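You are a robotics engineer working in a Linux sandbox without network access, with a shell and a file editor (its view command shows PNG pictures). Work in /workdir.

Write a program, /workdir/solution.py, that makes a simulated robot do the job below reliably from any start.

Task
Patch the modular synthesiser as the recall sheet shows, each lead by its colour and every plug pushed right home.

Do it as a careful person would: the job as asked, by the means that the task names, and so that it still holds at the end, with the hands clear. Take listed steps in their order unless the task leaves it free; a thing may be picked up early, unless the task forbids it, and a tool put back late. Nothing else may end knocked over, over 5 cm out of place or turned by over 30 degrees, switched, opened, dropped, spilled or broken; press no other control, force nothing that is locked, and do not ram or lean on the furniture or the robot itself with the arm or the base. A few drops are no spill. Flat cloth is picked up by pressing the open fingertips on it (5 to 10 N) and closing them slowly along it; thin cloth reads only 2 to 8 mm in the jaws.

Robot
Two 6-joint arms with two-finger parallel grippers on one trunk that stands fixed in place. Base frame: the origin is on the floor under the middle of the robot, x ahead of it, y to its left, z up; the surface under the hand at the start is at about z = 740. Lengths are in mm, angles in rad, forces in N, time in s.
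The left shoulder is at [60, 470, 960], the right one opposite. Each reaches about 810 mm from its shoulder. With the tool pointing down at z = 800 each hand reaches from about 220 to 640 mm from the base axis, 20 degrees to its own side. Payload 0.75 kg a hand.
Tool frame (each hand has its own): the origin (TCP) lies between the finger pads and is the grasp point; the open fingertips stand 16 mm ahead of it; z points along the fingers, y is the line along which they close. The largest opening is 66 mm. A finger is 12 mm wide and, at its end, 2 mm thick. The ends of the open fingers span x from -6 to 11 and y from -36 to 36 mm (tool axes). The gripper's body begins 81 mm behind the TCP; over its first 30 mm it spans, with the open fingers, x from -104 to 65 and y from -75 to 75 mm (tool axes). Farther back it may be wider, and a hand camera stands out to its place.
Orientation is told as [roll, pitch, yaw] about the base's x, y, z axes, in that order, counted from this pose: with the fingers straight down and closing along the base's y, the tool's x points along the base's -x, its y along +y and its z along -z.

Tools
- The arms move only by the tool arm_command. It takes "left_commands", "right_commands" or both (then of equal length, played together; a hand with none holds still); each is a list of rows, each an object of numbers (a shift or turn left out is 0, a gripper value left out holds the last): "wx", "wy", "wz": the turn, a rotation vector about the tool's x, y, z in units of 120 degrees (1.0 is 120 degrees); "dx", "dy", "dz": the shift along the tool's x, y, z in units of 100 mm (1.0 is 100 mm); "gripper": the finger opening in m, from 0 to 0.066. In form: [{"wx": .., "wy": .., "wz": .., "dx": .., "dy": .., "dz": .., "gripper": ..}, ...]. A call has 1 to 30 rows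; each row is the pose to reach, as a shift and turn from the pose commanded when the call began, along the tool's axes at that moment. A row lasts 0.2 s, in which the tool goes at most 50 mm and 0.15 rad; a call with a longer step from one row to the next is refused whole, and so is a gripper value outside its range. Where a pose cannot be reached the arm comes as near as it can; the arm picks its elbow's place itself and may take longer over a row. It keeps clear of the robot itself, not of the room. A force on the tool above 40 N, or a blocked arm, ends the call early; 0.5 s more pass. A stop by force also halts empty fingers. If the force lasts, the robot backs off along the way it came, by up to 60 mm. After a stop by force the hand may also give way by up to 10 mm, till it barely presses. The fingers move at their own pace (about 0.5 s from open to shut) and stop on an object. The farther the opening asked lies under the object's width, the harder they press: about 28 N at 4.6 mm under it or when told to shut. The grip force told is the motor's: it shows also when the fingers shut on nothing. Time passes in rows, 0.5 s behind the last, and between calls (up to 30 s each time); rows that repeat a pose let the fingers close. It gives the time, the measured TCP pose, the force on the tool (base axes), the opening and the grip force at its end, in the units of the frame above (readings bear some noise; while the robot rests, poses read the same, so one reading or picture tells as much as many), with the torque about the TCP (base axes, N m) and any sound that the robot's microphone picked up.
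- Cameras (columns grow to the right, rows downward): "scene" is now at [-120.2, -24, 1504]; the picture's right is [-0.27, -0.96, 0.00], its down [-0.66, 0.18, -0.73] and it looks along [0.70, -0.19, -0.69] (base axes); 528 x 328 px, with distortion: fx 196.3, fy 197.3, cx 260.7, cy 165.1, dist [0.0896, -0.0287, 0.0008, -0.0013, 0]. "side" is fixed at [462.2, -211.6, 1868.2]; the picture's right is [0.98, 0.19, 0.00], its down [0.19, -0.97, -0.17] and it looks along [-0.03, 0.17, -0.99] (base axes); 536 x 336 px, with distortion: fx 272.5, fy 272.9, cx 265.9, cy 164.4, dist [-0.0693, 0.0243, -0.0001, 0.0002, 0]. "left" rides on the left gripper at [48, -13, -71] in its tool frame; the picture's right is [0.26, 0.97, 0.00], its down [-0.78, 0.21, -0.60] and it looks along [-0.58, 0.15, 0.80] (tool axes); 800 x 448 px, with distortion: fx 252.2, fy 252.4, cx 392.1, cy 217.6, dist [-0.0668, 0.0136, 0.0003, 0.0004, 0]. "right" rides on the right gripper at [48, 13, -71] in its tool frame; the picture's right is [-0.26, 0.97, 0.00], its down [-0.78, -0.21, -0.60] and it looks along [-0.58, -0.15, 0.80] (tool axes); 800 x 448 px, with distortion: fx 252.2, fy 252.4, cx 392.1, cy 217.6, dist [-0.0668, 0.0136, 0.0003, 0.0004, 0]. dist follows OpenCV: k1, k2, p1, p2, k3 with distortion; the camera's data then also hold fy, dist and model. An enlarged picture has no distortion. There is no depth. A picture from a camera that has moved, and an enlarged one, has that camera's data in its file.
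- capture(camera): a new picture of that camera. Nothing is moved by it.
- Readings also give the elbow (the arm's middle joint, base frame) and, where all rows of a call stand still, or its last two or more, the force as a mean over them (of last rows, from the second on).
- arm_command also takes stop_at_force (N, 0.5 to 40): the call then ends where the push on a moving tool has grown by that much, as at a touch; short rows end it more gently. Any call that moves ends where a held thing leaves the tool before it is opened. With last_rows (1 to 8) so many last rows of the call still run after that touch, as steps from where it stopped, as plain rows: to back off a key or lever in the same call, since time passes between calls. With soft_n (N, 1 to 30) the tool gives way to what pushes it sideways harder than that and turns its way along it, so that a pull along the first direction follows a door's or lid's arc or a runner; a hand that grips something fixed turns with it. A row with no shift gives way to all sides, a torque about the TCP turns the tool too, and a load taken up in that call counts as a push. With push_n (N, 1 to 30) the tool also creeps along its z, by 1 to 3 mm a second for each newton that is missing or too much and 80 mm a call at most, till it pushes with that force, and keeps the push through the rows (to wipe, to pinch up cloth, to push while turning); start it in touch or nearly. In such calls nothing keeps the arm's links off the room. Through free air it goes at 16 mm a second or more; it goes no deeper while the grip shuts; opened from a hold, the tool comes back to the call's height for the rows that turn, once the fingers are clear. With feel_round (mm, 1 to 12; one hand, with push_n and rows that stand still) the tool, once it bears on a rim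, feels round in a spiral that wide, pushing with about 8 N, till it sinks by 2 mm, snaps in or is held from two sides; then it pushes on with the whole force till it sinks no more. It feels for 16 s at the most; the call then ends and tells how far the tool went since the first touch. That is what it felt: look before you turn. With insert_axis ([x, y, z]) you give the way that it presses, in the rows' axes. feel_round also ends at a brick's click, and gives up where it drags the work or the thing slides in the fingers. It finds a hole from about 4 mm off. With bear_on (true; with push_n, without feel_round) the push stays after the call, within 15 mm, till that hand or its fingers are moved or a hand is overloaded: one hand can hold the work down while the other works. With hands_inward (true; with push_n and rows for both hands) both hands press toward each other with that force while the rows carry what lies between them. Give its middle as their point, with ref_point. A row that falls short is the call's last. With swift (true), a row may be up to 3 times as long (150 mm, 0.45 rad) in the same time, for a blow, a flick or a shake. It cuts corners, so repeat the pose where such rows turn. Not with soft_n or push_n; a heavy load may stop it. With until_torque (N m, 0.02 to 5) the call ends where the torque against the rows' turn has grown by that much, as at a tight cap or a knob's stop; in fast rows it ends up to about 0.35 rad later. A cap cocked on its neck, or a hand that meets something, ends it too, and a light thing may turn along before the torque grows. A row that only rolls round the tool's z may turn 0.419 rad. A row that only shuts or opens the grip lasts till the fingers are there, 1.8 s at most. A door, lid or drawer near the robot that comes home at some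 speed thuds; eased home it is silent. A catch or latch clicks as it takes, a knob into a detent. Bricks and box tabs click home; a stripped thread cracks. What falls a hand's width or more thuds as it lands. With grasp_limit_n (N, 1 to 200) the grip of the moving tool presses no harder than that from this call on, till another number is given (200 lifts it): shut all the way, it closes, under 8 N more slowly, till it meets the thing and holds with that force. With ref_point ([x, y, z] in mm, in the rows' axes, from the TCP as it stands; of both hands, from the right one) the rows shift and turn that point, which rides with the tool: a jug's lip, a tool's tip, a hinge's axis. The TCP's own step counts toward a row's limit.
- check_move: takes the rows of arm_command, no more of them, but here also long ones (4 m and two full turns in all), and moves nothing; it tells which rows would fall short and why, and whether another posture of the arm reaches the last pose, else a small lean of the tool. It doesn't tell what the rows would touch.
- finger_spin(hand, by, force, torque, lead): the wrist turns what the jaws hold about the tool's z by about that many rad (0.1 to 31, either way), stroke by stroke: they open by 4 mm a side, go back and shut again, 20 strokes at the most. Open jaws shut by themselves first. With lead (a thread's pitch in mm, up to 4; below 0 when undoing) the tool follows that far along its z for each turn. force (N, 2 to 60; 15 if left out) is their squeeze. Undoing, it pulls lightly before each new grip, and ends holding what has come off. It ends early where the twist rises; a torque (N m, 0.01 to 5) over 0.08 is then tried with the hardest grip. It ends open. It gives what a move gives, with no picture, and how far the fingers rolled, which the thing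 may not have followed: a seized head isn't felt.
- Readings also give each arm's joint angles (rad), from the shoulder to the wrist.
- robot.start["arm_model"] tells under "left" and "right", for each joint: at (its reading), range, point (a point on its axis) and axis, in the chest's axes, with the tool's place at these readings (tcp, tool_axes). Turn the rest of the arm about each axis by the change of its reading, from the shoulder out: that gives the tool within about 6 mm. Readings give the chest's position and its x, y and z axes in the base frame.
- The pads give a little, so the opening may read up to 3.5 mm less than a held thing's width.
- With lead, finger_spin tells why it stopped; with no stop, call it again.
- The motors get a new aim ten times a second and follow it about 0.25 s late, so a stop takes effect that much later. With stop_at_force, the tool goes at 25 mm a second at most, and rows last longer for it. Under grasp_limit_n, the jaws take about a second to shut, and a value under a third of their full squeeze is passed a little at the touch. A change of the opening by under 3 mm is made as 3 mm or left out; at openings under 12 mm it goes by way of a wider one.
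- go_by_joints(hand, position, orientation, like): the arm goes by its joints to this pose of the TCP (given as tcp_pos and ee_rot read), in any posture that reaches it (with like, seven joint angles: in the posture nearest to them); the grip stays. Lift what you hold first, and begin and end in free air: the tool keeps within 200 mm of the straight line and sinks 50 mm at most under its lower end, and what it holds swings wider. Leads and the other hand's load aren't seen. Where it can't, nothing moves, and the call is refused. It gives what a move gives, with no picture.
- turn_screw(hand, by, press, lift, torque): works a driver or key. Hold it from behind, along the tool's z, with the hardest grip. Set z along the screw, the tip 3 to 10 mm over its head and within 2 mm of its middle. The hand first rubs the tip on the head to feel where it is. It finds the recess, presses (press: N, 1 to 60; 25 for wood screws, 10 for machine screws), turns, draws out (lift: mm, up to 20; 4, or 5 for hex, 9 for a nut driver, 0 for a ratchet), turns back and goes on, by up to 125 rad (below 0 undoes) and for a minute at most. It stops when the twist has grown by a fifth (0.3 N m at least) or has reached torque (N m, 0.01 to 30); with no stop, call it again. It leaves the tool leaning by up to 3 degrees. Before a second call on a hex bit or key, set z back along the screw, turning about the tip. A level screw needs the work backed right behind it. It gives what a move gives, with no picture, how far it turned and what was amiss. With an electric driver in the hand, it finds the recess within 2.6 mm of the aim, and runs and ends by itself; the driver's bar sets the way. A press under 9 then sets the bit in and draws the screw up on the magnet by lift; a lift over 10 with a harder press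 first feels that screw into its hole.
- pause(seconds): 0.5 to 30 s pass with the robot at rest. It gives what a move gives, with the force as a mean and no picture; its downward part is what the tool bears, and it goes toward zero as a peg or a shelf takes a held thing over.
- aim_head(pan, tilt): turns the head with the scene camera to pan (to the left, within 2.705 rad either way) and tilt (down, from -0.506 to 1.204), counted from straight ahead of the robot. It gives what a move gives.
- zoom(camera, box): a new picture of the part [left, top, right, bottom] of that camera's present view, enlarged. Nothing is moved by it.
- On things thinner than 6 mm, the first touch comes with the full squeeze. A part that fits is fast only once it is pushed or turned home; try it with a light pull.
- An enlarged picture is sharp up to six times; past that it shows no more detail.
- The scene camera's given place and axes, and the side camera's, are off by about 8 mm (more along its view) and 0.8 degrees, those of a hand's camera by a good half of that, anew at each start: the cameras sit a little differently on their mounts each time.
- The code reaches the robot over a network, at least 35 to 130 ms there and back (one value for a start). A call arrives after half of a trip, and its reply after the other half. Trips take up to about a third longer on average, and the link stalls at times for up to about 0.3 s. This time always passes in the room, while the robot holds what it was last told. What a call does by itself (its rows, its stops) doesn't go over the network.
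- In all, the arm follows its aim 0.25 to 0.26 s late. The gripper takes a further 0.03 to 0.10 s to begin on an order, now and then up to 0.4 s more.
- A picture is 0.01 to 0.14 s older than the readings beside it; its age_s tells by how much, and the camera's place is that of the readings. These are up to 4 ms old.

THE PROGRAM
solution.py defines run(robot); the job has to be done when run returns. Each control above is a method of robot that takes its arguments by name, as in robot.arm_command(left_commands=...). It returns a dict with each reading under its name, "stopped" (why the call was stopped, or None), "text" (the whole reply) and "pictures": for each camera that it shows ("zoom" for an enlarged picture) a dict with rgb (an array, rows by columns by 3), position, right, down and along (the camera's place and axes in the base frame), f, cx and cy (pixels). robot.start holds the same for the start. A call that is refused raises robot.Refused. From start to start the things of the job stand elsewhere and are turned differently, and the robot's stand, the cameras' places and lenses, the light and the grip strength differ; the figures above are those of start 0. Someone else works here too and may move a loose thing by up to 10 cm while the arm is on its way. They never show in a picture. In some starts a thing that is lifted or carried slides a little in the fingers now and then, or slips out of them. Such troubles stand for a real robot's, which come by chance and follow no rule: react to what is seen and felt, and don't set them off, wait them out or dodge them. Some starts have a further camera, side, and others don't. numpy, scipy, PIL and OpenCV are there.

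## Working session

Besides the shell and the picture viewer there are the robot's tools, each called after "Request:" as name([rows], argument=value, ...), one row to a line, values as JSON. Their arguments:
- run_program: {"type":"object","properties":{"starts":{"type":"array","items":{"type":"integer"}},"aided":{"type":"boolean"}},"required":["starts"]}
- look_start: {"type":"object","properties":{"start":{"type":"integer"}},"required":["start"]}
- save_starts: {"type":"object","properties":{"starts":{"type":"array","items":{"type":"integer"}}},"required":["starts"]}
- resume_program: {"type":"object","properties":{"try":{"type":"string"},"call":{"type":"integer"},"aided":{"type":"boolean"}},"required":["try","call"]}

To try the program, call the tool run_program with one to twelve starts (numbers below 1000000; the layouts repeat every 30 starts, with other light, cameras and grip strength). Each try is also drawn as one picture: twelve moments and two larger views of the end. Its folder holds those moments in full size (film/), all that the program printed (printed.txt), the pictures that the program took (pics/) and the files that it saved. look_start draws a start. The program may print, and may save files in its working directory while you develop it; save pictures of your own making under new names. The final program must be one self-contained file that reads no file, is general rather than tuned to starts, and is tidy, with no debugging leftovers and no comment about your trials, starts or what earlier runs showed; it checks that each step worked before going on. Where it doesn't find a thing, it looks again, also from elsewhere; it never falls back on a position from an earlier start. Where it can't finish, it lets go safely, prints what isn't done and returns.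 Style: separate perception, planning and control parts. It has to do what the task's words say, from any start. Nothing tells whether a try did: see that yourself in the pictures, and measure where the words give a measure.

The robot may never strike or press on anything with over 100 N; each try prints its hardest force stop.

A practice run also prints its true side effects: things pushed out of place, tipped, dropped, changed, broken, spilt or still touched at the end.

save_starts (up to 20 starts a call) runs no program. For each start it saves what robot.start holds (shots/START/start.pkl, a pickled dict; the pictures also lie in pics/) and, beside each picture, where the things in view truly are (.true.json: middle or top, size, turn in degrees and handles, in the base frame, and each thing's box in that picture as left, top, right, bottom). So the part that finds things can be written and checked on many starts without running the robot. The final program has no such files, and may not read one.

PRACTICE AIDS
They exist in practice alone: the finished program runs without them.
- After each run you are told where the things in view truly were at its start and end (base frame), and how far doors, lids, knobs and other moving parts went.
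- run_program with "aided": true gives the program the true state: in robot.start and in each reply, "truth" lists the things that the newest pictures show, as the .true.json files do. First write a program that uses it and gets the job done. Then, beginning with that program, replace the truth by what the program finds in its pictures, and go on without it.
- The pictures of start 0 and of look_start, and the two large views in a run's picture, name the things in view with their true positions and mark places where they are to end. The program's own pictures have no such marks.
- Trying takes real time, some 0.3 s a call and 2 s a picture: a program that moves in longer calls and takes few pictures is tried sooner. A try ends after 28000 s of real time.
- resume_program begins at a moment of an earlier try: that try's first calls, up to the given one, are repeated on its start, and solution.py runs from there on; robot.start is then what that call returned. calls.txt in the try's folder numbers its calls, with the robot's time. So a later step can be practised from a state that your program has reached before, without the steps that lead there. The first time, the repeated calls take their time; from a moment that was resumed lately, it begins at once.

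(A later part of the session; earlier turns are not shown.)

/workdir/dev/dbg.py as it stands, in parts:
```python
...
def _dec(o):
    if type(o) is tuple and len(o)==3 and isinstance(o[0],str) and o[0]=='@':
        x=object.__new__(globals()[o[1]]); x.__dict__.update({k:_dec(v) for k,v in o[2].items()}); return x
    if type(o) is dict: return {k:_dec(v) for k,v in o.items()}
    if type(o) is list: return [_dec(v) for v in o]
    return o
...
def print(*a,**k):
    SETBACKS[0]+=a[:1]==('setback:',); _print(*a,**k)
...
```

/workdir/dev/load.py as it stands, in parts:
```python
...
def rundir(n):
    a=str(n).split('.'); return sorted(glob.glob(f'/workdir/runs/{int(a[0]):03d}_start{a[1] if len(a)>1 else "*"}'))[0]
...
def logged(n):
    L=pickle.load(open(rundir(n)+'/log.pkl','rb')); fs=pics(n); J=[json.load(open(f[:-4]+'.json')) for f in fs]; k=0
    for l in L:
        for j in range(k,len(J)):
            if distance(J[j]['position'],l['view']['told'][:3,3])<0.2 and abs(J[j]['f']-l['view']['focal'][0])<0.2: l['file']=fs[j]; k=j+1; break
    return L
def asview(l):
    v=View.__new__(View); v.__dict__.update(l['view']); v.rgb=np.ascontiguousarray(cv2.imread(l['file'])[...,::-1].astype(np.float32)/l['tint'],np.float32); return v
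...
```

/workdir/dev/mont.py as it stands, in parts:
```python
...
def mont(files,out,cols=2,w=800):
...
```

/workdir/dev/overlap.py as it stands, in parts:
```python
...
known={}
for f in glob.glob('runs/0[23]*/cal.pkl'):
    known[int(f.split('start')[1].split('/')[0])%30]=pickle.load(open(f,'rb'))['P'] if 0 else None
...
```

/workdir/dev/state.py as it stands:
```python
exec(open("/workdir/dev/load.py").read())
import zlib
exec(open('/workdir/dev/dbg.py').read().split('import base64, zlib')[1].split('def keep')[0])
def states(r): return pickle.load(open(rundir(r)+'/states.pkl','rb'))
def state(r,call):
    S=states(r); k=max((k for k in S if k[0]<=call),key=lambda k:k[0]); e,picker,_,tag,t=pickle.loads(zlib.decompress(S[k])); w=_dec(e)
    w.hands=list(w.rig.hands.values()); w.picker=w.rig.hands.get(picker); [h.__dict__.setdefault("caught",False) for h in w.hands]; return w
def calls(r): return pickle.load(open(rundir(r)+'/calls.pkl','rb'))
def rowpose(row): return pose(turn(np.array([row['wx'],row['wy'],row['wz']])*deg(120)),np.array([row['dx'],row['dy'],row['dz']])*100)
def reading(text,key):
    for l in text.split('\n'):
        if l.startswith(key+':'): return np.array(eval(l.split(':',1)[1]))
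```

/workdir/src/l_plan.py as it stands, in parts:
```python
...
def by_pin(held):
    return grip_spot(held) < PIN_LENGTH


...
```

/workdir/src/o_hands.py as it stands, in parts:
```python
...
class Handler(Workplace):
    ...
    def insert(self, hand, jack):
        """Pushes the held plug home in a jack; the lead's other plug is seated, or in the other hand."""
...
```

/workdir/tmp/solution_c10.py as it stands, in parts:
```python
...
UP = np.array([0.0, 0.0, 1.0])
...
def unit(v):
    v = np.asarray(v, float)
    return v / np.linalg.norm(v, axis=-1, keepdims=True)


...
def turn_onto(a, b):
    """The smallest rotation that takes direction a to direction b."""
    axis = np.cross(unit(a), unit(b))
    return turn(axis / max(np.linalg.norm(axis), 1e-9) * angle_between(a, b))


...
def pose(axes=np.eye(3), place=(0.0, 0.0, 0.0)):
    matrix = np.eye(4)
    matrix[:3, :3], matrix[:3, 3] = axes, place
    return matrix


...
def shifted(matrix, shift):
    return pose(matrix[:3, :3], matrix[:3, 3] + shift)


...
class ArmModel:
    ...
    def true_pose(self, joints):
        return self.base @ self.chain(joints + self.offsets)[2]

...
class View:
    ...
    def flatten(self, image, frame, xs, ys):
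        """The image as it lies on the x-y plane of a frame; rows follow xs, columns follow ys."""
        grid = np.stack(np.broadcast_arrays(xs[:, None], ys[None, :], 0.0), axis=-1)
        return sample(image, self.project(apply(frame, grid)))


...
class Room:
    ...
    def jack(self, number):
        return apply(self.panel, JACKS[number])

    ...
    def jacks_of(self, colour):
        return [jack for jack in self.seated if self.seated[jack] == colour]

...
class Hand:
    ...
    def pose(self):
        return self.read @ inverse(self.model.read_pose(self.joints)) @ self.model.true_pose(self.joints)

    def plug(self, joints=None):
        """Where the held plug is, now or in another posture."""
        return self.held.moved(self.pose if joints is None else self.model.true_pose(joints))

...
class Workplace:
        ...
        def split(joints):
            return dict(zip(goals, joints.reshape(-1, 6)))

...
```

View /workdir/tmp/pm.png

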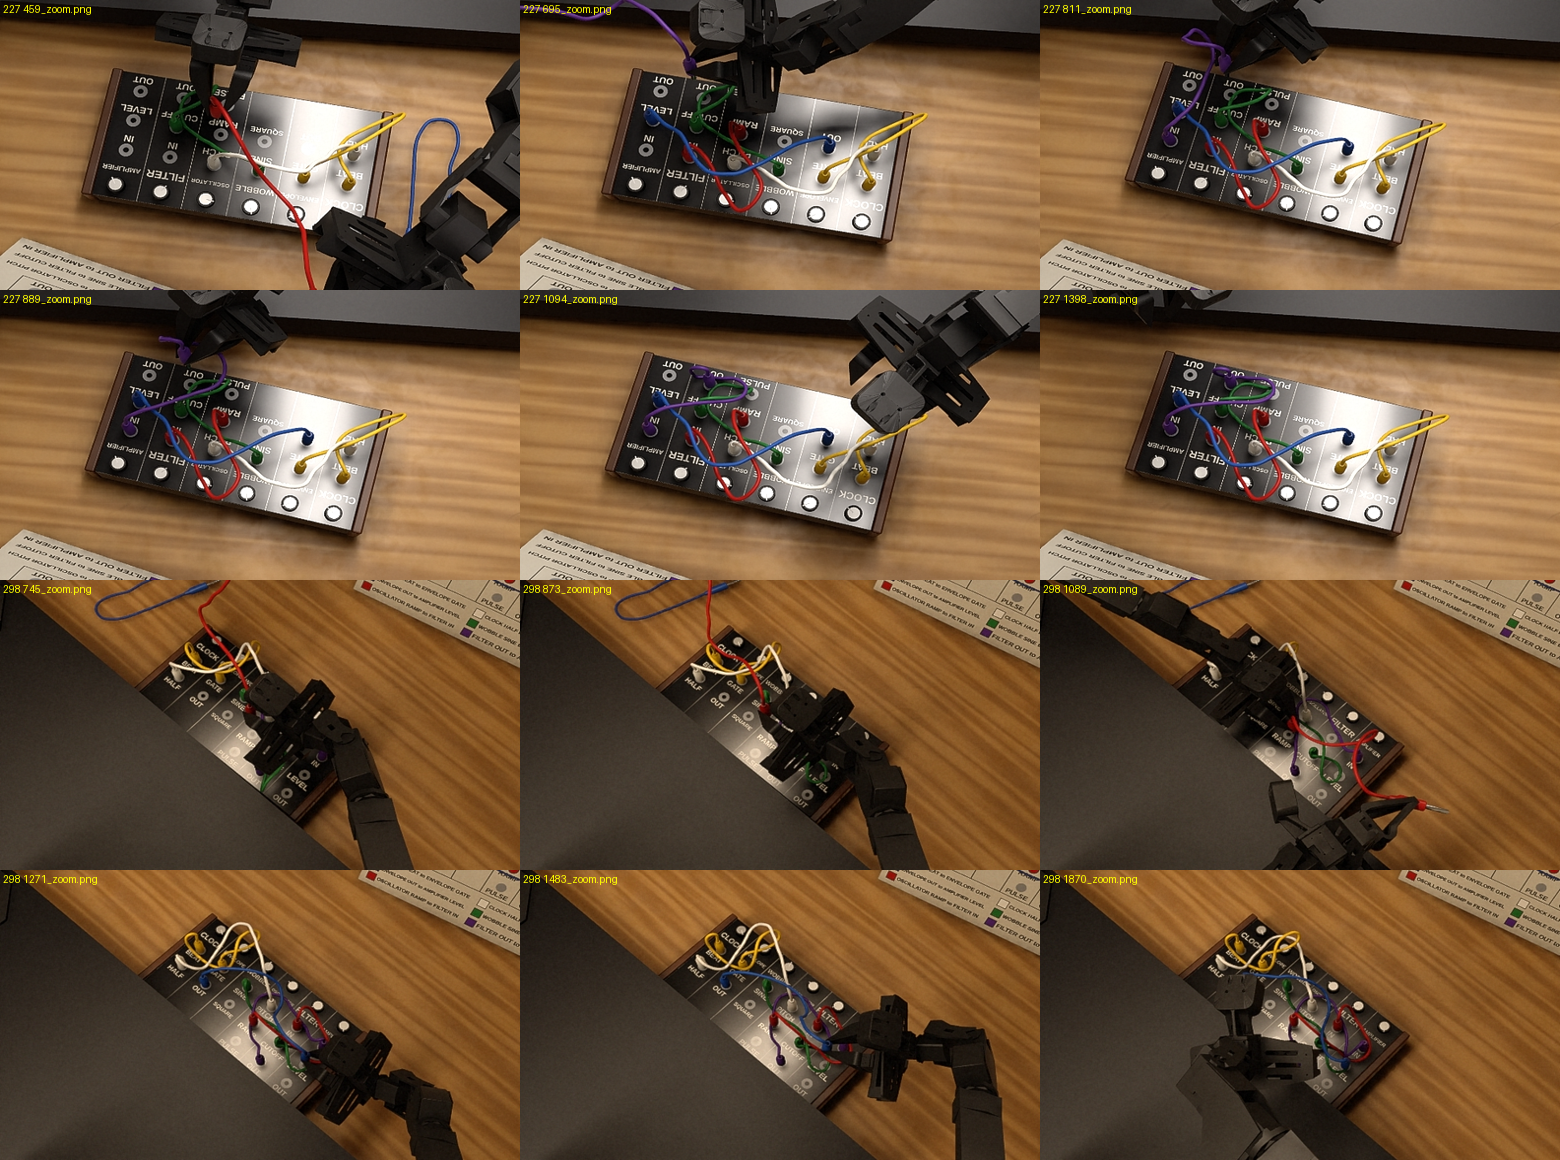

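```bash
cd /workdir; sed -n 238,335p src/o_hands.py; cat dev/dbg.py | head -120; python3 - <<'EOF'
exec(open('/workdir/dev/state.py').read())
S=states('63.162'); print(sorted(S)[:40]); C=calls('63.162'); print(type(C),len(C)); c=C[200] if not isinstance(C,dict) else C[sorted(C)[200]]; print(c)
EOF
ls runs/*/states.pkl | wc -l; ls runs/*/states.pkl | cut -d/ -f2 | tr '\n' ' '
```

```text
    def hand_over(self, giver, grips):
        """Passes a plug to the other hand; the lead's other plug hangs free, or is seated."""
        taker, seated, options = self.other(giver), self.seated_end(), []
        onward = self.onward_posture(taker, grips[0], self.room.jacks_of(self.lead))
        self.rest(taker)
        for _ in range(260):
            axis = unit(self.rng.normal(size=3) + [-0.8, 0.0, 0.0])
            if seated is None:
                place = self.rng.uniform([300.0, -110.0, 1270.0], [460.0, 110.0, 1420.0])
                cost = (1420.0 - place[2]) / 100 + 2.0 * max(axis[2] + 0.2, 0.0)
            else:
                place = seated.tip + self.rng.uniform([-150.0, -200.0, 210.0], [90.0, 200.0, 330.0])
                cost = squeeze(slack(Plug(place - 45.0 * axis, axis), seated), 15.0, 60.0)
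            plug, grip = Plug(place - 45.0 * axis, axis), grips[self.rng.integers(len(grips))]
            if cost < np.inf:
                gives = [(strain(giver.model, joints) + 0.15 * distance(joints, giver.joints), joints, tool)
                         for joints, tool in carries(giver.model, giver.held, plug, 20)]
                takes = [(strain(taker.model, joints) + (0.0 if seated else wrong_side(taker.model, tool, grip)), joints, tool)
                         for joints, tool in carries(taker.model, grip, plug, 20)]
                options += [(cost + give[0] + take[0] + max(give[2][:3, 2] @ take[2][:3, 2], 0.0), give[1], take[2], grip)
                            for give in gives for take in takes if abs(give[2][:3, 1] @ take[2][:3, 1]) < 0.9
                            or give[2][:3, 2] @ take[2][:3, 2] < 0]

        def crush(give, tool, grip):
            way, body = self.way_in(taker, tool, OPENING), giver.balls(give)
            away = giver.model.posture(backed(giver.model.true_pose(give), 60.0), 0.1)
            if way < 10.0 or away is None or np.abs(away - give).max() > 0.6:
                return np.inf
            bare = arm_balls(giver.model, give, giver.gap)
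            bodies = [arm_balls(taker.model, taker.model.posture(backed(tool, length)), OPENING) for length in (0, 50, STAND_OFF)]
            cable = (cable_balls(giver.plug(give), seated) if seated else dangling_balls(giver.plug(give)))[2:]
            take, others = taker.model.posture(tool), [seated] * 14
            return (winding(giver.model, giver.held, giver.joints, give, others)
                    + winding(taker.model, grip, take, take if onward is None else onward, others)
                    + squeeze(min(way, self.room.clearance(body), self.room.clearance(giver.balls(away))), 10.0, 60.0)
                    + squeeze(min(apart(bare, balls) for balls in bodies), 3.0, 10.0)
                    + squeeze(min(apart(bare[FINGERS:], balls[FINGERS:]) for balls in bodies), 15.0, 50.0)
                    + squeeze(min(apart(cable, balls) for balls in (bare, *bodies)), -100.0, 15.0) * 20)

        give, tool, grip = self.choose(options, crush, f"pass the {self.lead} plug on")
        note("handover", giver.plug(give).at(45.0), giver.plug(give).axis)
        self.carry(giver, give)
        self.check_grip(giver)
        self.travel({taker: taker.model.posture(backed(tool, STAND_OFF))}, gap=OPENING)
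        self.close_in(taker, self.see(taker, giver.plug(), 5.0), grip)
        self.let_go(giver)
        self.check_grip(taker)
        self.rest(giver)

    def let_go(self, hand, opening=OPENING, length=60.0):
        """Opens the fingers, and draws them back as far as there is room."""
        self.rig.grip(hand, opening, rows=1)
        hand.held = None
        least = min(self.clearance({hand: hand.joints}) - 3.0, 3.0)
        for goal in (backed(hand.pose, share * length) for share in (1.0, 0.7, 0.4)):
            if (path := hand.model.line(hand.joints, goal)) and self.clearance({hand: path[-1]}) > least:
                if not self.move({hand: path}):
                    self.glide(hand, goal)
                break

    def lay_down(self, hand):
        """Lowers a lead that dangles from the hand onto the desk beside the synthesiser."""
        y = np.clip(self.room.panel[1, 3] - hand.model.sign * 330.0, -520.0, 420.0)
        for x, z in ((480.0, 1200.0), (430.0, 1000.0), (360.0, 860.0), (340.0, 790.0)):
            postures = [hand.model.posture(pose(tool_axes(0.0, tilt, 0.0), [x, y, z])) for tilt in (0.0, 0.4, 0.8, 1.2)]
            options = [(number, joints) for number, joints in enumerate(postures) if joints is not None]
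            self.carry(hand, *self.choose(options, lambda joints: squeeze(self.clearance({hand: joints}), 5.0, 10.0),
                                          "lay the lead down"))

    def onward_posture(self, hand, held, taken):
        """Where a hand would next bring a plug over the panel, once these jacks of the lead are taken; None if it would not."""
        jacks = set(self.patch[self.lead]).difference(taken)
        if len(jacks) == 1 and fit_to_push(held) and any(entries(hand.model, self.room, *jacks, held)):
            return hand.model.posture(raised(self.choose_entry(hand, *jacks, held), OVER_JACK))
        return None

    def wait_posture(self, hand, inserter, jack, home):
        """Where a hand keeps its plug, with the cable nearly straight, as the other brings the lead's other plug over a jack."""
        above, seated = inserter.model.posture(raised(home, OVER_JACK)), self.room.plug_in(jack)
        tools = [inserter.model.true_pose(joints) for joints in np.linspace(inserter.joints, above, 10)]
        coming = [inserter.held.moved(tool) for tool in tools]
        bodies = [inserter.balls(inserter.model.posture(tool)) for tool in (raised(home, OVER_JACK), withdrawn(home), home)]
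        options, onward, sink = [], self.onward_posture(hand, hand.held, [jack]), (NEAR_JACK - OVER_JACK) * UP
        for _ in range(600):
            way = unit(self.rng.uniform([-0.5, -1.0, 0.15], [0.7, 1.0, 1.0]))
            axis = unit(self.rng.random() * hand.plug().axis - self.rng.random() * way + 0.3 * self.rng.normal(size=3))
            end = seated.at(PLUG_LENGTH) + self.rng.uniform(240.0, 320.0) * way
            plug = Plug(end - PLUG_LENGTH * axis, axis)
            cost = (squeeze(slack(plug, seated), 10.0, 40.0) + (looseness(Plug(plug.tip - sink, axis), coming[-1]) / 25.0) ** 2
                    + (min((end - seated.tip) @ unit(home[:3, 2] * [1, 1, 0]) - 40.0, 0.0) / 60.0) ** 2
                    + 0.5 * (1.0 + axis @ unit(end - seated.at(PLUG_LENGTH + 100.0))))
            if cost < 3.0:
                options += [(cost + max(strain(hand.model, low), strain(hand.model, high)) + 0.3 * distance(high, hand.joints), high, low)
                            for low, tool in carries(hand.model, hand.held, plug, 20)
                            if (high := hand.model.posture(shifted(tool, -sink))) is not None]

        def crush(high, low):
            stages = list(zip((high, low, low), (coming[-1], seated, seated), bodies))


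import pickle, sys, traceback
np.set_printoptions(precision=1,suppress=True,linewidth=200)
LOG=[]; JOB=[None]; DEPTH=[0]
def now(): return JOB[0].rig.reply['t'] if JOB[0] else 0
def note(*a): print('  '*DEPTH[0]+' '.join(map(str,a)))
def _wrap(cls,name):
    f=getattr(cls,name)
    def g(self,*a,**k):
        JOB[0]=self; d=[x.side if isinstance(x,Hand) else x for x in a if isinstance(x,(Hand,str,int))]
        note(f'>{name}',self.lead,*d,f't={now():.0f} c={NC[0]}'); DEPTH[0]+=1
        try: return f(self,*a,**k)
        finally: DEPTH[0]-=1
    setattr(cls,name,g)
for _n in 'prepare take_stock pick hoist lift hang take hand_over insert patch_lead unplug lay_down draw_out reseat inspect recover'.split():
    if hasattr(Patcher,_n): _wrap(Patcher,_n)
NC=[0]; CALLS=[]; _call=Rig.call
def _c(self,name,**k):
    NC[0]+=1; before={h.side:(h.aim,h.joints) for h in self.hands.values()}; r=_call(self,name,**k); CALLS.append((NC[0],name,k,r['text'],before))
    for l in r['text'].split('\n'):
        if 'heard' in l and 'snap' not in l: note('HEARD',l)
        if 'out of reach' in l: note('STOPPED',NC[0],l[:5],l[l.find('(row'):][:120])
    if r.get('stopped'): note('STOPPED',r['stopped'][:90])
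    return r
Rig.call=_c
_look=Rig.look
def _l(self,hand,*a,**k):
    v=_look(self,hand,*a,**k); v.n=len(LOG); fr=sys._getframe(1)
    LOG.append(dict(tag=fr.f_code.co_name,up=fr.f_back.f_code.co_name,t=now(),side=hand.side,tint=hand.tint,view={a:b for a,b in v.__dict__.items() if a!='rgb'},tool=hand.pose,truth=self.reply.get('truth'))); return v
Rig.look=_l
_find=find_plug
def find_plug(view,colour,guess,doubt):
    p,s=_find(view,colour,guess,doubt); LOG[view.n].update(colour=colour,guess=(guess.tip,guess.axis),doubt=doubt,plug=(p.tip,p.axis),share=s)
    if LOG[view.n]['tag']!='check_grip': note(f'fit#{view.n} {s:.2f}',p.at(45.)-guess.at(45.),f'{np.degrees(angle_between(p.axis,guess.axis)):.1f}')
    return p,s
def stash(w): pickle.dump(dict(P=w.room.panel,S=w.room.sheet,patch=w.patch,err={h.side:h.model.errors for h in w.hands},tm={h.side:h.model.told_mount for h in w.hands},tint={h.side:h.tint for h in w.hands}),open('cal.pkl','wb'))
def snapshot(w,tag):
    for cam in ('side','scene'):
        try: v=View(next(iter(w.rig.robot.capture(camera=cam)['pictures'].values())))
        except Exception: continue
        p=np.r_[w.room.panel[:2,3],900.]; c=v.project(p); half=v.size*min(300*v.scale_at(p)/v.size[1],1)/2*1.5; half=np.minimum(half,v.size/2); c=np.clip(c,half,v.size-half)
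        z=View(next(iter(w.rig.robot.zoom(camera=cam,box=[int(a) for a in np.r_[c-half,c+half]])['pictures'].values()))); NC[0]+=2
        LOG.append(dict(tag='snap',what=tag,t=now(),cam=cam,view={a:b for a,b in z.__dict__.items() if a!='rgb'},tint=1.0))
import base64, zlib
STATES={}
def _enc(o):
    if isinstance(o,np.random.Generator): return o
    if type(o).__name__ in ('Patcher','Rig','Hand','ArmModel','View','Room','Block','Stock','Plug','PanelFace'):
        return ('@',type(o).__name__,{k:_enc(v) for k,v in o.__dict__.items() if k not in ('robot','reply','rgb','planner','picker') and not (k=='hands' and isinstance(v,list))})
    if type(o) is dict: return {k:_enc(v) for k,v in o.items()}
    if type(o) is list: return [_enc(v) for v in o]
    return o
def _dec(o):
    if type(o) is tuple and len(o)==3 and isinstance(o[0],str) and o[0]=='@':
        x=object.__new__(globals()[o[1]]); x.__dict__.update({k:_dec(v) for k,v in o[2].items()}); return x
    if type(o) is dict: return {k:_dec(v) for k,v in o.items()}
    if type(o) is list: return [_dec(v) for v in o]
    return o
def keep(w,tag): STATES[NC[0],tag]=zlib.compress(pickle.dumps((_enc(w),w.picker and w.picker.side,NC[0],tag,w.rig.reply['t'])),1)
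SETBACKS=[0]; MOST=[40]; _print=print
def print(*a,**k):
    SETBACKS[0]+=a[:1]==('setback:',); _print(*a,**k)
def _keeper(name):
    f=getattr(Patcher,name)
    def g(self,*a,**k):
        keep(self,name)
        if SETBACKS[0]>MOST[0]: raise RuntimeError('too many setbacks')
        return f(self,*a,**k)
    setattr(Patcher,name,g)
for _n in ('advance','choose_lead','inspect'): _keeper(_n)
RESUME=None
def restore(robot):
    e,picker,NC[0],tag,t=pickle.loads(zlib.decompress(base64.b64decode(RESUME))); w=_dec(e)
    w.rig.robot=robot; w.rig.reply=dict(t=t,stopped=None); w.hands=list(w.rig.hands.values()); w.picker=w.rig.hands.get(picker); JOB[0]=w
    for k,v in DEFAULTS().items(): w.__dict__.setdefault(k,v)
    [h.__dict__.setdefault("caught",False) for h in w.hands]; w.rig.__dict__.setdefault('snaps',0); w.rig.__dict__.setdefault('caution',1)
    if 'head' not in w.rig.__dict__: w.rig.head=View(robot.capture(camera='scene')['pictures']['scene']); NC[0]+=1
    w.replan(); return w,tag
def DEFAULTS(): return dict(raked=collections.defaultdict(list),head_error=None,snagged=set(),loose=set(),failed_poses=collections.defaultdict(list),tried_entries=collections.defaultdict(list))
def job(w,tag):
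    if tag=='advance': w.patch_lead()
    w.work(); w.free_hands(); print('END',now(),w.undone())
def run(robot):
    w,tag=restore(robot) if RESUME else (Patcher(robot),None); JOB[0]=w; t0=time.time()
    try: job(w,tag)
    except Exception as e:
        print('FAILED',now(),repr(e),[f'{f.name}:{f.lineno}' for f in traceback.extract_tb(e.__traceback__) if f.name!='g'][-6:])
    finally:
        if w.room.sheet is not None: stash(w); snapshot(w,'end')
        pickle.dump(STATES,open('states.pkl','wb'))
        pickle.dump(LOG,open('log.pkl','wb')); pickle.dump(CALLS,open('calls.pkl','wb')); print(' '*2400+'\n'+f'seated {len(w.room.seated)} t {now()} real {time.time()-t0:.0f}')
[(44, 'choose_lead'), (53, 'advance'), (88, 'choose_lead'), (97, 'advance'), (115, 'advance'), (129, 'advance'), (144, 'advance'), (164, 'advance'), (183, 'advance'), (208, 'choose_lead'), (212, 'advance'), (228, 'advance'), (242, 'advance'), (257, 'advance'), (292, 'advance'), (317, 'advance'), (334, 'advance'), (368, 'choose_lead'), (372, 'advance'), (388, 'advance'), (402, 'advance'), (421, 'advance'), (440, 'advance'), (465, 'choose_lead'), (469, 'advance'), (487, 'advance'), (503, 'advance'), (525, 'advance'), (543, 'advance'), (567, 'choose_lead'), (571, 'advance'), (589, 'advance'), (607, 'advance'), (626, 'advance'), (640, 'advance'), (653, 'advance'), (672, 'advance'), (703, 'advance'), (739, 'advance'), (772, 'advance')]
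<class 'list'> 1245
(213, 'arm_command', {'right_commands': [{'wx': -0.0012721656229701935, 'wy': 0.0006657655407551381, 'wz': -0.003544851406835759, 'dx': 0.06996631288595495, 'dy': -0.07935208452528571, 'dz': -0.05242113699377228}, {'wx': -0.0025793015023192157, 'wy': 0.0035583133014536533, 'wz': -0.012190868098941031, 'dx': 0.22704613174353086, 'dy': -0.23439635946863518, 'dz': -0.1337591618854583}, {'wx': -0.004297195417590286, 'wy': 0.008454040913403403, 'wz': -0.0258396097159596, 'dx': 0.4880989975279192, 'dy': -0.45116466640492886, 'dz': -0.22683339177634934}, {'wx': -0.0054062319038432165, 'wy': 0.014856977084532215, 'wz': -0.040876971710457934, 'dx': 0.7791656263650509, 'dy': -0.6483599560725668, 'dz': -0.2787803611653385}, {'wx': -0.007178257512750449, 'wy': 0.020937143402849568, 'wz': -0.05573991916668202, 'dx': 1.088440471892236, 'dy': -0.8217510760253265, 'dz': -0.30302781461592415}, {'wx': -0.008710362056145568, 'wy': 0.024782576433377824, 'wz': -0.06554923513986284, 'dx': 1.30243251068738, 'dy': -0.9235608494498586, 'dz': -0.3031979192381982}, {'wx': -0.009577458983981078, 'wy': 0.026636419601406922, 'wz': -0.07042444640685651, 'dx': 1.4112537512181609, 'dy': -0.9702645900257904, 'dz': -0.29837989424374994}, {'wx': -0.009577458983981078, 'wy': 0.026636419601406922, 'wz': -0.07042444640685651, 'dx': 1.4112537512181609, 'dy': -0.9702645900257904, 'dz': -0.29837989424374994}]}, "t: 352.1\nleft_tcp_pos: [326.9, 424.0, 1057.2]\nleft_ee_rot: [-0.108, -0.187, -0.096]\nleft_contact_force: [-0.2, 1.1, -0.6]\nleft_moment: [-0.02, 0.04, -0.04]\nleft_finger_gap: 24.2\nleft_grip_force: 0.1\nleft_joint angles: [0.091, -0.415, 0.0, 2.007, 0.112, 1.367, -0.03]\nleft_elbow: [-6.0, 476.0, 1258.1]\nright_tcp_pos: [333.4, -430.3, 1066.5]\nright_ee_rot: [-0.014, -0.232, 0.115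]\nright_contact_force: [2.2, 0.5, 2.2]\nright_moment: [-0.01, 0.02, -0.06]\nright_finger_gap: 23.7\nright_grip_force: 0.1\nright_joint angles: [0.162, -0.424, 0.0, 1.984, -0.026, 1.351, 0.051]\nright_elbow: [-7.9, -480.9, 1258.0]\nright joints allow a turn about the tool's z of: [2.967, -2.967]\nchest position: [0.2, 0.1, 959.9]\nchest axes: [[1.0, 0.0, 0.0], [0.0, 1.0, 0.0], [0.0, 0.0, 1.0]]", {'left': (array([ 0.09, -0.42,  2.  ,  0.12,  1.37, -0.03]), array([ 0.09, -0.41,  2.01,  0.11,  1.37, -0.03])), 'right': (array([ 0.35,  0.08,  1.42, -0.11,  1.35,  0.39]), array([ 0.35,  0.08,  1.44, -0.1 ,  1.36,  0.39]))})
77
040_start28 040_start42 040_start8 040_start9 041_start9 042_start9 043_start58 043_start68 043_start69 043_start72 044_start72 045_start72 046_start72 047_start72 048_start72 049_start47 049_start48 049_start49 049_start50 049_start51 049_start52 049_start53 049_start54 049_start55 049_start56 049_start57 049_start59 050_start102 050_start60 050_start62 050_start70 050_start73 050_start77 050_start80 050_start85 050_start86 050_start88 050_start98 050_start99 051_start88 052_start88 053_start88 054_start88 055_start88 056_start88 057_start88 058_start88 059_start88 060_start100 060_start115 060_start118 060_start128 060_start129 060_start132 060_start61 060_start63 060_start65 060_start67 060_start71 060_start74 061_start65 062_start65 063_start122 063_start124 063_start125 063_start126 063_start127 063_start130 063_start135 063_start136 063_start145 063_start148 063_start158 063_start162 064_start122 065_start136 066_start136 
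```

```bash
cd /workdir; cat > dev/tw.py <<'EOF'
# offline: the twist with which each lead was seated
exec(open('/workdir/dev/state.py').read())
import glob
note=lambda *a:None
def dec(S,k):
    e,picker,_,tag,t=pickle.loads(zlib.decompress(S[k])); w=_dec(e); w.hands=list(w.rig.hands.values()); return w
def axes(w,side,text): return w.rig.hands[side].model.true_pose(np.delete(reading(text,side+'_joint angles'),2))[:3,:3]
def perp(m,a): return unit(m-a*(m@a))
RES=[]
for d in sorted(sum((glob.glob(f'/workdir/runs/{p}_start*/states.pkl') for p in sys.argv[1:]),[])):
    d=d[:-11]; r=d.split('/')[-1]; S=pickle.load(open(d+'/states.pkl','rb')); C=pickle.load(open(d+'/calls.pkl','rb')); ks=sorted(S); W=[dec(S,k) for k in ks]
    marks={}; out=[]; how=''
    for (k1,a),(k2,b) in zip(zip(ks,W),zip(ks[1:],W[1:])):
        ha={h.side for h in a.hands if h.held is not None}; hb={h.side for h in b.hands if h.held is not None}
        cs=[c for c in C if k1[0]<c[0]<=k2[0] and c[1]=='arm_command']; new=set(b.room.seated)-set(a.room.seated); H=b.rig.hands
        if k1[1]!='advance': marks={}; how=''; continue
        if not ha and hb and not a.room.jacks_of(a.lead): s,=hb; marks={s:perp(np.array([0,1.,0]),H[s].held.axis)}; how=s[0].upper()+('p' if by_pin(H[s].held) else 'b')
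        elif len(ha)==1 and len(hb)==2 and ha<=set(marks):
            s,=ha; t,=hb-ha; m=turn_onto(H[s].plug().axis,-H[t].plug().axis)@H[s].pose[:3,:3]@marks[s]; marks[t]=H[t].pose[:3,:3].T@m; how+=' take'
        elif new and ha-hb and (ha-hb)<=set(marks):
            j,=new; ps=[(s,c) for c in cs if 'push_n' in c[2] for s in ha-hb if s+'_commands' in c[2]]
            if not ps: continue
            s,c=ps[-1]; marks[j]=perp(axes(a,s,c[3])@marks.pop(s),UP); how+=f' {s[0]}{j}'
            pair=a.patch[a.lead]
            if all(x in marks for x in pair):
                ch=unit(b.room.jack(pair[1])-b.room.jack(pair[0])); m=marks[pair[0]]; m=m-2*ch*(m@ch)
                tw=np.degrees(math.atan2(np.cross(m,marks[pair[1]])@UP,m@marks[pair[1]])); out.append(f'{a.lead}:{tw:.0f}[{how}]'); RES.append((r,a.lead,tw,k2[0],how))
        elif len(ha)==1 and len(hb)==1 and ha!=hb and ha<=set(marks):
            s,=ha; t,=hb; sh=[c for c in cs if c[2].get(t+'_commands',[{}])[-1].get('gripper',1)==0]
            marks[t]=axes(a,t,sh[-1][3]).T@axes(a,s,sh[-1][3])@marks.pop(s); how+=' ho'
        else:
            for s in ha-hb: marks.pop(s,None)
    print(r,*out,flush=True)
pickle.dump(RES,open('/workdir/tmp/twists.pkl','wb'))
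EOF
time python3 dev/tw.py 049 050 060 063 2>&1 | cut -c1-260
```

```text
049_start47 yellow:151[Lp ho take l0 r2] green:-84[Rp take l4 ho l10] white:-64[Rp take l1 ho l6] red:70[Lp take r7 ho r9]
049_start48 yellow:66[Lp take r0 ho r2] green:-32[Rp take l4 ho l10] white:-60[Rp take l1 ho l6] red:59[Lp take r7 ho ho ho ho ho r9] blue:34[Lp take r3 ho r13] purple:114[Rp ho take l11 r12]
049_start49 green:5[Rp take l10 ho l4] yellow:85[Lp ho take l0 r2] white:-46[Rp take l1 ho l6] red:15[Lp take r7 ho r9] purple:29[Rb ho take r11 ho r12] blue:-159[Lp ho take l3 r13]
049_start50 green:99[Rb ho ho take l4 r10] yellow:148[Lb ho take l2 ho l0] white:124[Rp take l1 ho l6] red:-19[Lp take r7 ho r9] blue:30[Lp ho take l3 r13] purple:-171[Rp ho take l11 ho ho r12]
049_start51 green:-25[Rp take l10 ho l4] yellow:47[Lp take r0 ho r2] white:26[Rp ho take l1 r6] red:16[Lp take r7 ho r9] blue:88[Lp ho take l3 r13] purple:15[Rb ho take r11 ho r12]
049_start52 green:-101[Rp ho take l4 r10] yellow:-165[Lb ho ho take l0 r2] white:-117[Rp ho take l1 r6] red:24[Lp take r7 ho r9] blue:146[Lp take r3 ho r13] purple:134[Rp ho take l11 r12]
049_start53 yellow:121[Lp ho take l0 r2] green:162[Rb ho take r4 ho r10] white:-101[Rp ho take l1 r6] red:118[Lp take r7 ho r9] blue:-59[Lb ho ho take l3 r13] purple:34[Rb ho take r11 ho r12]
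049_start54 green:176[Rb ho ho take l4 r10] yellow:-100[Lb ho take l2 ho l0] white:117[Rp take l1 ho l6] red:67[Lp take r7 ho r9] blue:64[Lp ho take l3 r13] purple:164[Rp ho take l11 r12]
049_start55 green:-90[Rp ho take l4 r10] white:-123[Rp ho take l1 r6] red:-19[Lp take r7 ho r9] purple:75[Rb ho take r11 ho r12] blue:-78[Lb ho ho take l3 r13]
049_start56 green:-75[Rp ho take l4 r10] yellow:49[Lp take r0 ho r2] white:174[Rp ho take l1 r6] red:52[Lp take r7 ho r9] blue:-73[Lb ho ho take l3 r13]
049_start57 green:17[Rp take l10 ho l4] white:-89[Rp take l1 ho l6] red:52[Lp take r7 ho r9] purple:106[Rb ho take r11 ho r12] blue:93[Lp take r3 ho r13] yellow:169[Lb ho take l2 ho l0]
049_start59 green:-87[Rp ho take l4 r10] yellow:-162[Lb ho ho take l0 r2] white:-122[Rp ho take l1 r6] red:158[Lp take r7 ho r9] blue:-148[Lp take r3 ho r13] purple:-17[Rb ho take r11 ho r12]
050_start102 yellow:-120[Lb ho take l0 ho l2] white:123[Rp take l1 ho l6] red:56[Lp take r7 ho r9] blue:-155[Lp ho take l3 r13] purple:34[Rb ho ho take l11 r12]
050_start60 green:-95[Rp ho take l4 r10] white:123[Rp ho take l1 r6] red:37[Lp take r7 ho r9] purple:128[Rp ho take l11 r12] blue:120[Lp take r3 ho r13] yellow:1[Lb ho take l0 ho l2]
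050_start62 yellow:140[Lp take r0 ho r2] white:-8[Rb ho ho take l1 r6] green:107[Rb ho ho take l10 r4] red:8[Lp take r7 ho r9] blue:-54[Lp take r3 ho r13] purple:-72[Rb ho take r11 ho r12]
050_start70 green:-160[Rb ho ho take l10 r4] yellow:83[Lp ho take l0 r2] white:160[Rp take l1 ho l6] red:35[Lp take r7 ho r9] blue:-154[Lb ho ho take l3 r13] purple:82[Rb ho ho take l11 r12]
050_start73 green:-156[Rp take l4 ho l10] white:27[Rb ho ho take l1 r6] red:77[Lp take r7 ho r9] yellow:143[Lb ho take l2 ho l0] purple:175[Rp ho take l11 r12] blue:-43[Lb ho ho take l3 r13]
050_start77 yellow:-159[Lp ho take l0 r2] green:-122[Rp take l4 ho l10] white:153[Rp take l1 ho l6] red:-3[Lp take r7 ho r9] blue:1[Lp take r3 ho r13] purple:156[Rp ho take l11 r12]
050_start80 green:103[Rb ho ho take l4 r10] yellow:-37[Lb ho take l2 ho l0] white:141[Rp take l1 ho l6] red:-20[Lp take r7 ho r9] blue:-131[Lp ho take l3 r13] purple:-150[Rp ho take l11 r12]
050_start85 green:-51[Rp ho take l4 r10] yellow:119[Rb ho ho take l0 r2] white:-124[Rp ho take l1 r6]
050_start86 green:-76[Rp ho take l4 r10] yellow:63[Lp take r0 ho r2] white:163[Rp ho take l1 r6] red:74[Lp take r7 ho r9] blue:-73[Lb ho ho take l3 r13] purple:-42[Rb ho take r11 ho r12]
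050_start88 green:77[Rb ho ho take l4 r10]
050_start98 green:-144[Rb ho ho take l4 r10] yellow:128[Lp take r0 ho r2] white:-150[Rb ho ho take l1 r6] red:39[Lp take r7 ho r9] blue:-127[Lp ho take l3 r13] purple:-157[Rp ho take l11 r12]
050_start99 yellow:135[Lp ho take l0 r2] green:-165[Rp take l4 ho l10] white:46[Rb ho ho take l6 r1] red:4[Lp take r7 ho r9] blue:-89[Lb ho ho take l3 r13] purple:59[Rb ho ho take l11 r12]
060_start100 green:76[Rb ho ho take l4 r10] yellow:90[Lp ho take l0 r2] white:119[Rp take l1 ho l6] red:65[Lp take r7 ho r9] blue:23[Lp take r3 ho r13] purple:67[Rb ho ho take l11 r12]
060_start115 green:-91[Rp ho take l4 r10] yellow:-82[Lb ho ho take l0 r2] white:8[Rp ho take l1 r6] red:-6[Lp take r7 ho r9] blue:138[Lp take r3 ho r13]
060_start118 green:-40[Rb ho ho take l4 r10] red:78[Lp take r7 ho r9] purple:54[Rb ho take r11 ho r12] blue:145[Lp ho take l3 r13] white:-172[Rp take l1 ho l6] yellow:169[Lb ho take l2 ho l0]
060_start128 green:-139[Rb ho ho take l4 r10] white:-101[Rp ho take l1 r6] red:27[Lp take r7 ho r9] purple:144[Rp ho take l11 r12]
060_start129 yellow:126[Lp ho take l0 r2] green:-180[Rp take l4 ho l10] white:55[Rb ho ho take l1 r6] red:63[Lp take r7 ho r9] blue:88[Lp take r3 ho r13] purple:40[Rb ho ho take l11 r12]
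060_start132 green:-94[Rb ho ho take l4 r10] yellow:-139[Lb ho take l2 ho l0] white:172[Rp take l1 ho l6] red:102[Lp ho take l7 r9] purple:91[Rb ho ho take l11 r12]
060_start61 green:-67[Rp ho take l4 r10] yellow:25[Lp take r0 ho r2] white:-10[Rp ho take l1 r6] red:109[Lp take r7 ho r9] blue:142[Lp take r3 ho r13] purple:117[Rp ho take l11 r12]
060_start63 green:-17[Rp take l10 ho l4] yellow:30[Lp take r0 ho r2] white:175[Rp take l1 ho l6] red:-2[Lp take r7 ho r9] blue:133[Lp take r3 ho r13] purple:13[Rb ho take r11 ho r12]
060_start65 green:89[Rp take l4 ho l10] white:130[Rp take l1 ho l6] red:39[Lp take r7 ho r9] purple:82[Rb ho take r11 ho r12]
060_start67 green:-105[Rp take l10 ho l4] yellow:122[Lp take r0 ho r2] white:49[Rb ho ho take l1 r6] red:31[Lp take r7 ho r9] blue:142[Lp take r3 ho r13] purple:150[Rp ho take l11 r12]
060_start71 green:162[Rp take l4 ho l10] white:-97[Rp ho take l1 r6] red:39[Lp take r7 ho r9] yellow:83[Lp ho take l0 r2] blue:-168[Lb ho ho take l3 r13] purple:29[Rb ho ho take l11 r12]
060_start74 yellow:-127[Lb ho take l0 ho l2] green:3[Rp take l10 ho l4] white:122[Rp take l1 ho l6] red:54[Lp take r7 ho r9] blue:87[Lp ho take l3 r13] purple:179[Rp ho take l11 r12]
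063_start122 white:-24[Rb ho ho take r6 l1] green:-10[Rp ho take l4 r10] red:24[Lp take r7 ho r9] purple:112[Rb ho take r11 ho r12] blue:146[Lp ho take l3 r13] yellow:147[Lb ho take l2 ho l0]
063_start124 green:-179[Rb ho ho take l4 r10] yellow:110[Lp take r0 ho r2] white:-127[Rp ho take r6 l1] red:26[Lp take r7 ho r9] purple:-9[Rb ho take r11 ho r12] blue:123[Lp take r3 ho r13]
063_start125 green:-17[Rp take l10 ho l4] yellow:59[Lp take r0 ho r2] white:-116[Rp ho take r6 l1] red:44[Lp take r7 ho r9] blue:153[Lp take r3 ho r13] purple:135[Rp ho take l11 r12]
063_start126 yellow:54[Lp take r0 ho r2] green:-35[Rp ho take l4 r10] white:-103[Rp ho take r6 l1] red:42[Lp take r7 ho r9] blue:135[Lp take r3 ho r13] purple:160[Rb ho ho ho ho take take l11 r12]
063_start127 green:-94[Rp take l10 ho l4] yellow:118[Lp take r0 ho r2] white:27[Rb ho ho take r6 l1] red:29[Lp take r7 ho r9] blue:148[Lp take r3 ho r13] purple:114[Rp ho take l11 r12]
063_start130 green:-88[Rp take l10 ho l4] yellow:95[Lp ho take l0 r2] white:-31[Rp take l6 ho l1] red:62[Lp take r7 ho r9] blue:-20[Lb ho ho take l3 ho ho r13] purple:73[Rb ho ho take l11 r12]
063_start135 green:-170[Rp take l10 ho l4] yellow:-132[Lb ho take l2 ho l0] white:-56[Rp take l6 ho l1] red:53[Lp take r7 ho r9] blue:-143[Lp ho take l3 r13] purple:170[Rp ho take l11 r12]
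063_start136 yellow:129[Lp take r0 ho r2] green:-177[Rp take l4 ho l10] white:-43[Rp take l6 ho l1] red:50[Lp take r7 ho r9] blue:152[Lp take r3 ho r13]
063_start145 green:-52[Rp ho take l4 r10] yellow:-93[Lb ho ho take l0 r2] white:-121[Rp ho take r6 l1] red:-3[Lp take r7 ho r9] blue:-150[Lp take r3 ho r13] purple:-35[Rb ho take r11 ho r12]
063_start148 green:-104[Rb ho ho take l4 r10] purple:53[Lp take r11 ho r12]
063_start158 green:-132[Rb ho ho take l4 r10] white:-101[Rp ho take r6 l1] red:25[Lp take r7 ho r9] purple:155[Rp ho take l11 r12] blue:136[Lp ho take l3 r13] yellow:-34[Lb ho take l0 ho l2]
063_start162 green:-91[Rb ho ho take l4 r10] yellow:-139[Lb ho take l2 ho l0] white:-140[Rp take l6 ho l1] red:96[Lp take r7 ho r9] purple:-32[Rb ho ho take r12 ho ho l11] blue:-130[Lp ho take l3 r13]
real	0m4.332s
user	0m4.118s
sys	0m0.294s
```

```bash
cd /workdir; cat dev/gs.py; cat dev/load.py
```

```text
# the panel from above after a lead, for many runs
exec(open("/workdir/dev/load.py").read())
import glob,subprocess
sys.path.insert(0,'/workdir'); from dev.mont import mont
what=sys.argv[1]; ims=[]
for d in sorted(glob.glob('/workdir/runs/06[03]*')):
    r=f"{int(d.split('/')[-1][:3])}.{d.split('start')[1]}"
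    L=[l for l in logged(r) if l['tag']=='snap' and l['what']==what and l['cam']=='scene']
    if not L: continue
    im=cv2.imread(L[-1]['file']); im=(np.sqrt(im/255.)*265).clip(0,255).astype(np.uint8)
    h,w=im.shape[:2]; im=im[int(.25*h):int(.85*h),int(.25*w):int(.75*w)]; im=cv2.resize(im,(400,280))
    txt=open(d+'/printed.txt').read().split('\n'); s=' '.join(l.split()[2][0]+l.split()[3] for l in txt if '>insert green' in l)
    cv2.putText(im,f"{r} {s}",(5,20),0,0.7,(0,255,255),2); ims.append(im)
mont(ims,'/workdir/tmp/m.png',6,320)
note=lambda *a:None
import glob, pickle, sys, time, json
for _f in sorted(glob.glob('/workdir/src/*.py')): exec(compile(open(_f).read(),_f,'exec'))
np.set_printoptions(precision=2,suppress=True,linewidth=200)
def start(i): return pickle.load(open(f'/workdir/shots/{i}/start.pkl','rb'))
def rundir(n):
    a=str(n).split('.'); return sorted(glob.glob(f'/workdir/runs/{int(a[0]):03d}_start{a[1] if len(a)>1 else "*"}'))[0]
def pic(f):
    d=json.load(open(f[:-4]+'.json')); d['rgb']=cv2.imread(f)[...,::-1]; return View(d)
def pics(n,pat='*'): return sorted(glob.glob(rundir(n)+f'/pics/{pat}.png'),key=lambda f:int(f.split('/')[-1].split('_')[0]))
def save(name,im): cv2.imwrite('/workdir/tmp/'+name,np.clip(im,0,255).astype(np.uint8)[...,::-1] if im.ndim==3 else np.clip(im,0,255).astype(np.uint8))
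def logged(n):
    L=pickle.load(open(rundir(n)+'/log.pkl','rb')); fs=pics(n); J=[json.load(open(f[:-4]+'.json')) for f in fs]; k=0
    for l in L:
        for j in range(k,len(J)):
            if distance(J[j]['position'],l['view']['told'][:3,3])<0.2 and abs(J[j]['f']-l['view']['focal'][0])<0.2: l['file']=fs[j]; k=j+1; break
    return L
def asview(l):
    v=View.__new__(View); v.__dict__.update(l['view']); v.rgb=np.ascontiguousarray(cv2.imread(l['file'])[...,::-1].astype(np.float32)/l['tint'],np.float32); return v
def drawplug(v,plug,im=None,col=(0,255,0)):
    im=np.clip(v.rgb*1.3,0,255).astype(np.uint8).copy() if im is None else im
    for u in v.project(plug_outline(plug,v.eye)[0]):
        if np.all(np.abs(u)<5000): cv2.circle(im,(int(round(u[0]*8)),int(round(u[1]*8))),10,col,-1,cv2.LINE_AA,3)
    return im
def unwarp(v,plug,res=8):
    c=plug.at(40.); side=unit(np.cross(plug.axis,c-v.eye)); F=pose(np.c_[side,plug.axis,np.cross(side,plug.axis)],plug.tip)
    return v.flatten(v.rgb,F,np.arange(-10,10,1/res),np.arange(-5,85,1/res))
```

```bash
cd /workdir; cat > dev/gs2.py <<'EOF'
# the panel from above after a lead, sorted by twist
exec(open("/workdir/dev/load.py").read())
sys.path.insert(0,'/workdir'); from dev.mont import mont
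what=sys.argv[1]; ims=[]
R=[x for x in pickle.load(open('/workdir/tmp/twists.pkl','rb')) if x[1]==what and x[0][:3] in sys.argv[2:]]
for r,_,tw,call,how in sorted(R,key=lambda x:x[2]):
    n=f"{int(r[:3])}.{r.split('start')[1]}"
    L=[l for l in logged(n) if l['tag']=='snap' and l['what']==what and 'file' in l]
    if not L: continue
    l=max(L[-2:],key=lambda l:-l['view']['told'][2,2]); v=asview(l)
    P=pickle.load(open(rundir(n)+'/cal.pkl','rb'))['P']
    im=v.flatten(v.rgb,shifted(P,20*UP),np.arange(-150,170,1.0),np.arange(-190,150,1.0))[::-1,::-1,::-1]
    im=np.ascontiguousarray((np.sqrt(np.clip(im,0,255)/255.)*265).clip(0,255).astype(np.uint8))
    cv2.putText(im,f"{tw:.0f}  {n}",(5,24),0,0.8,(0,0,255),2); ims.append(im)
mont(ims,'/workdir/tmp/m.png',6,300)
EOF
time python3 dev/gs2.py green 060 063
```

```text
real	0m1.283s
user	0m1.164s
sys	0m0.214s
```

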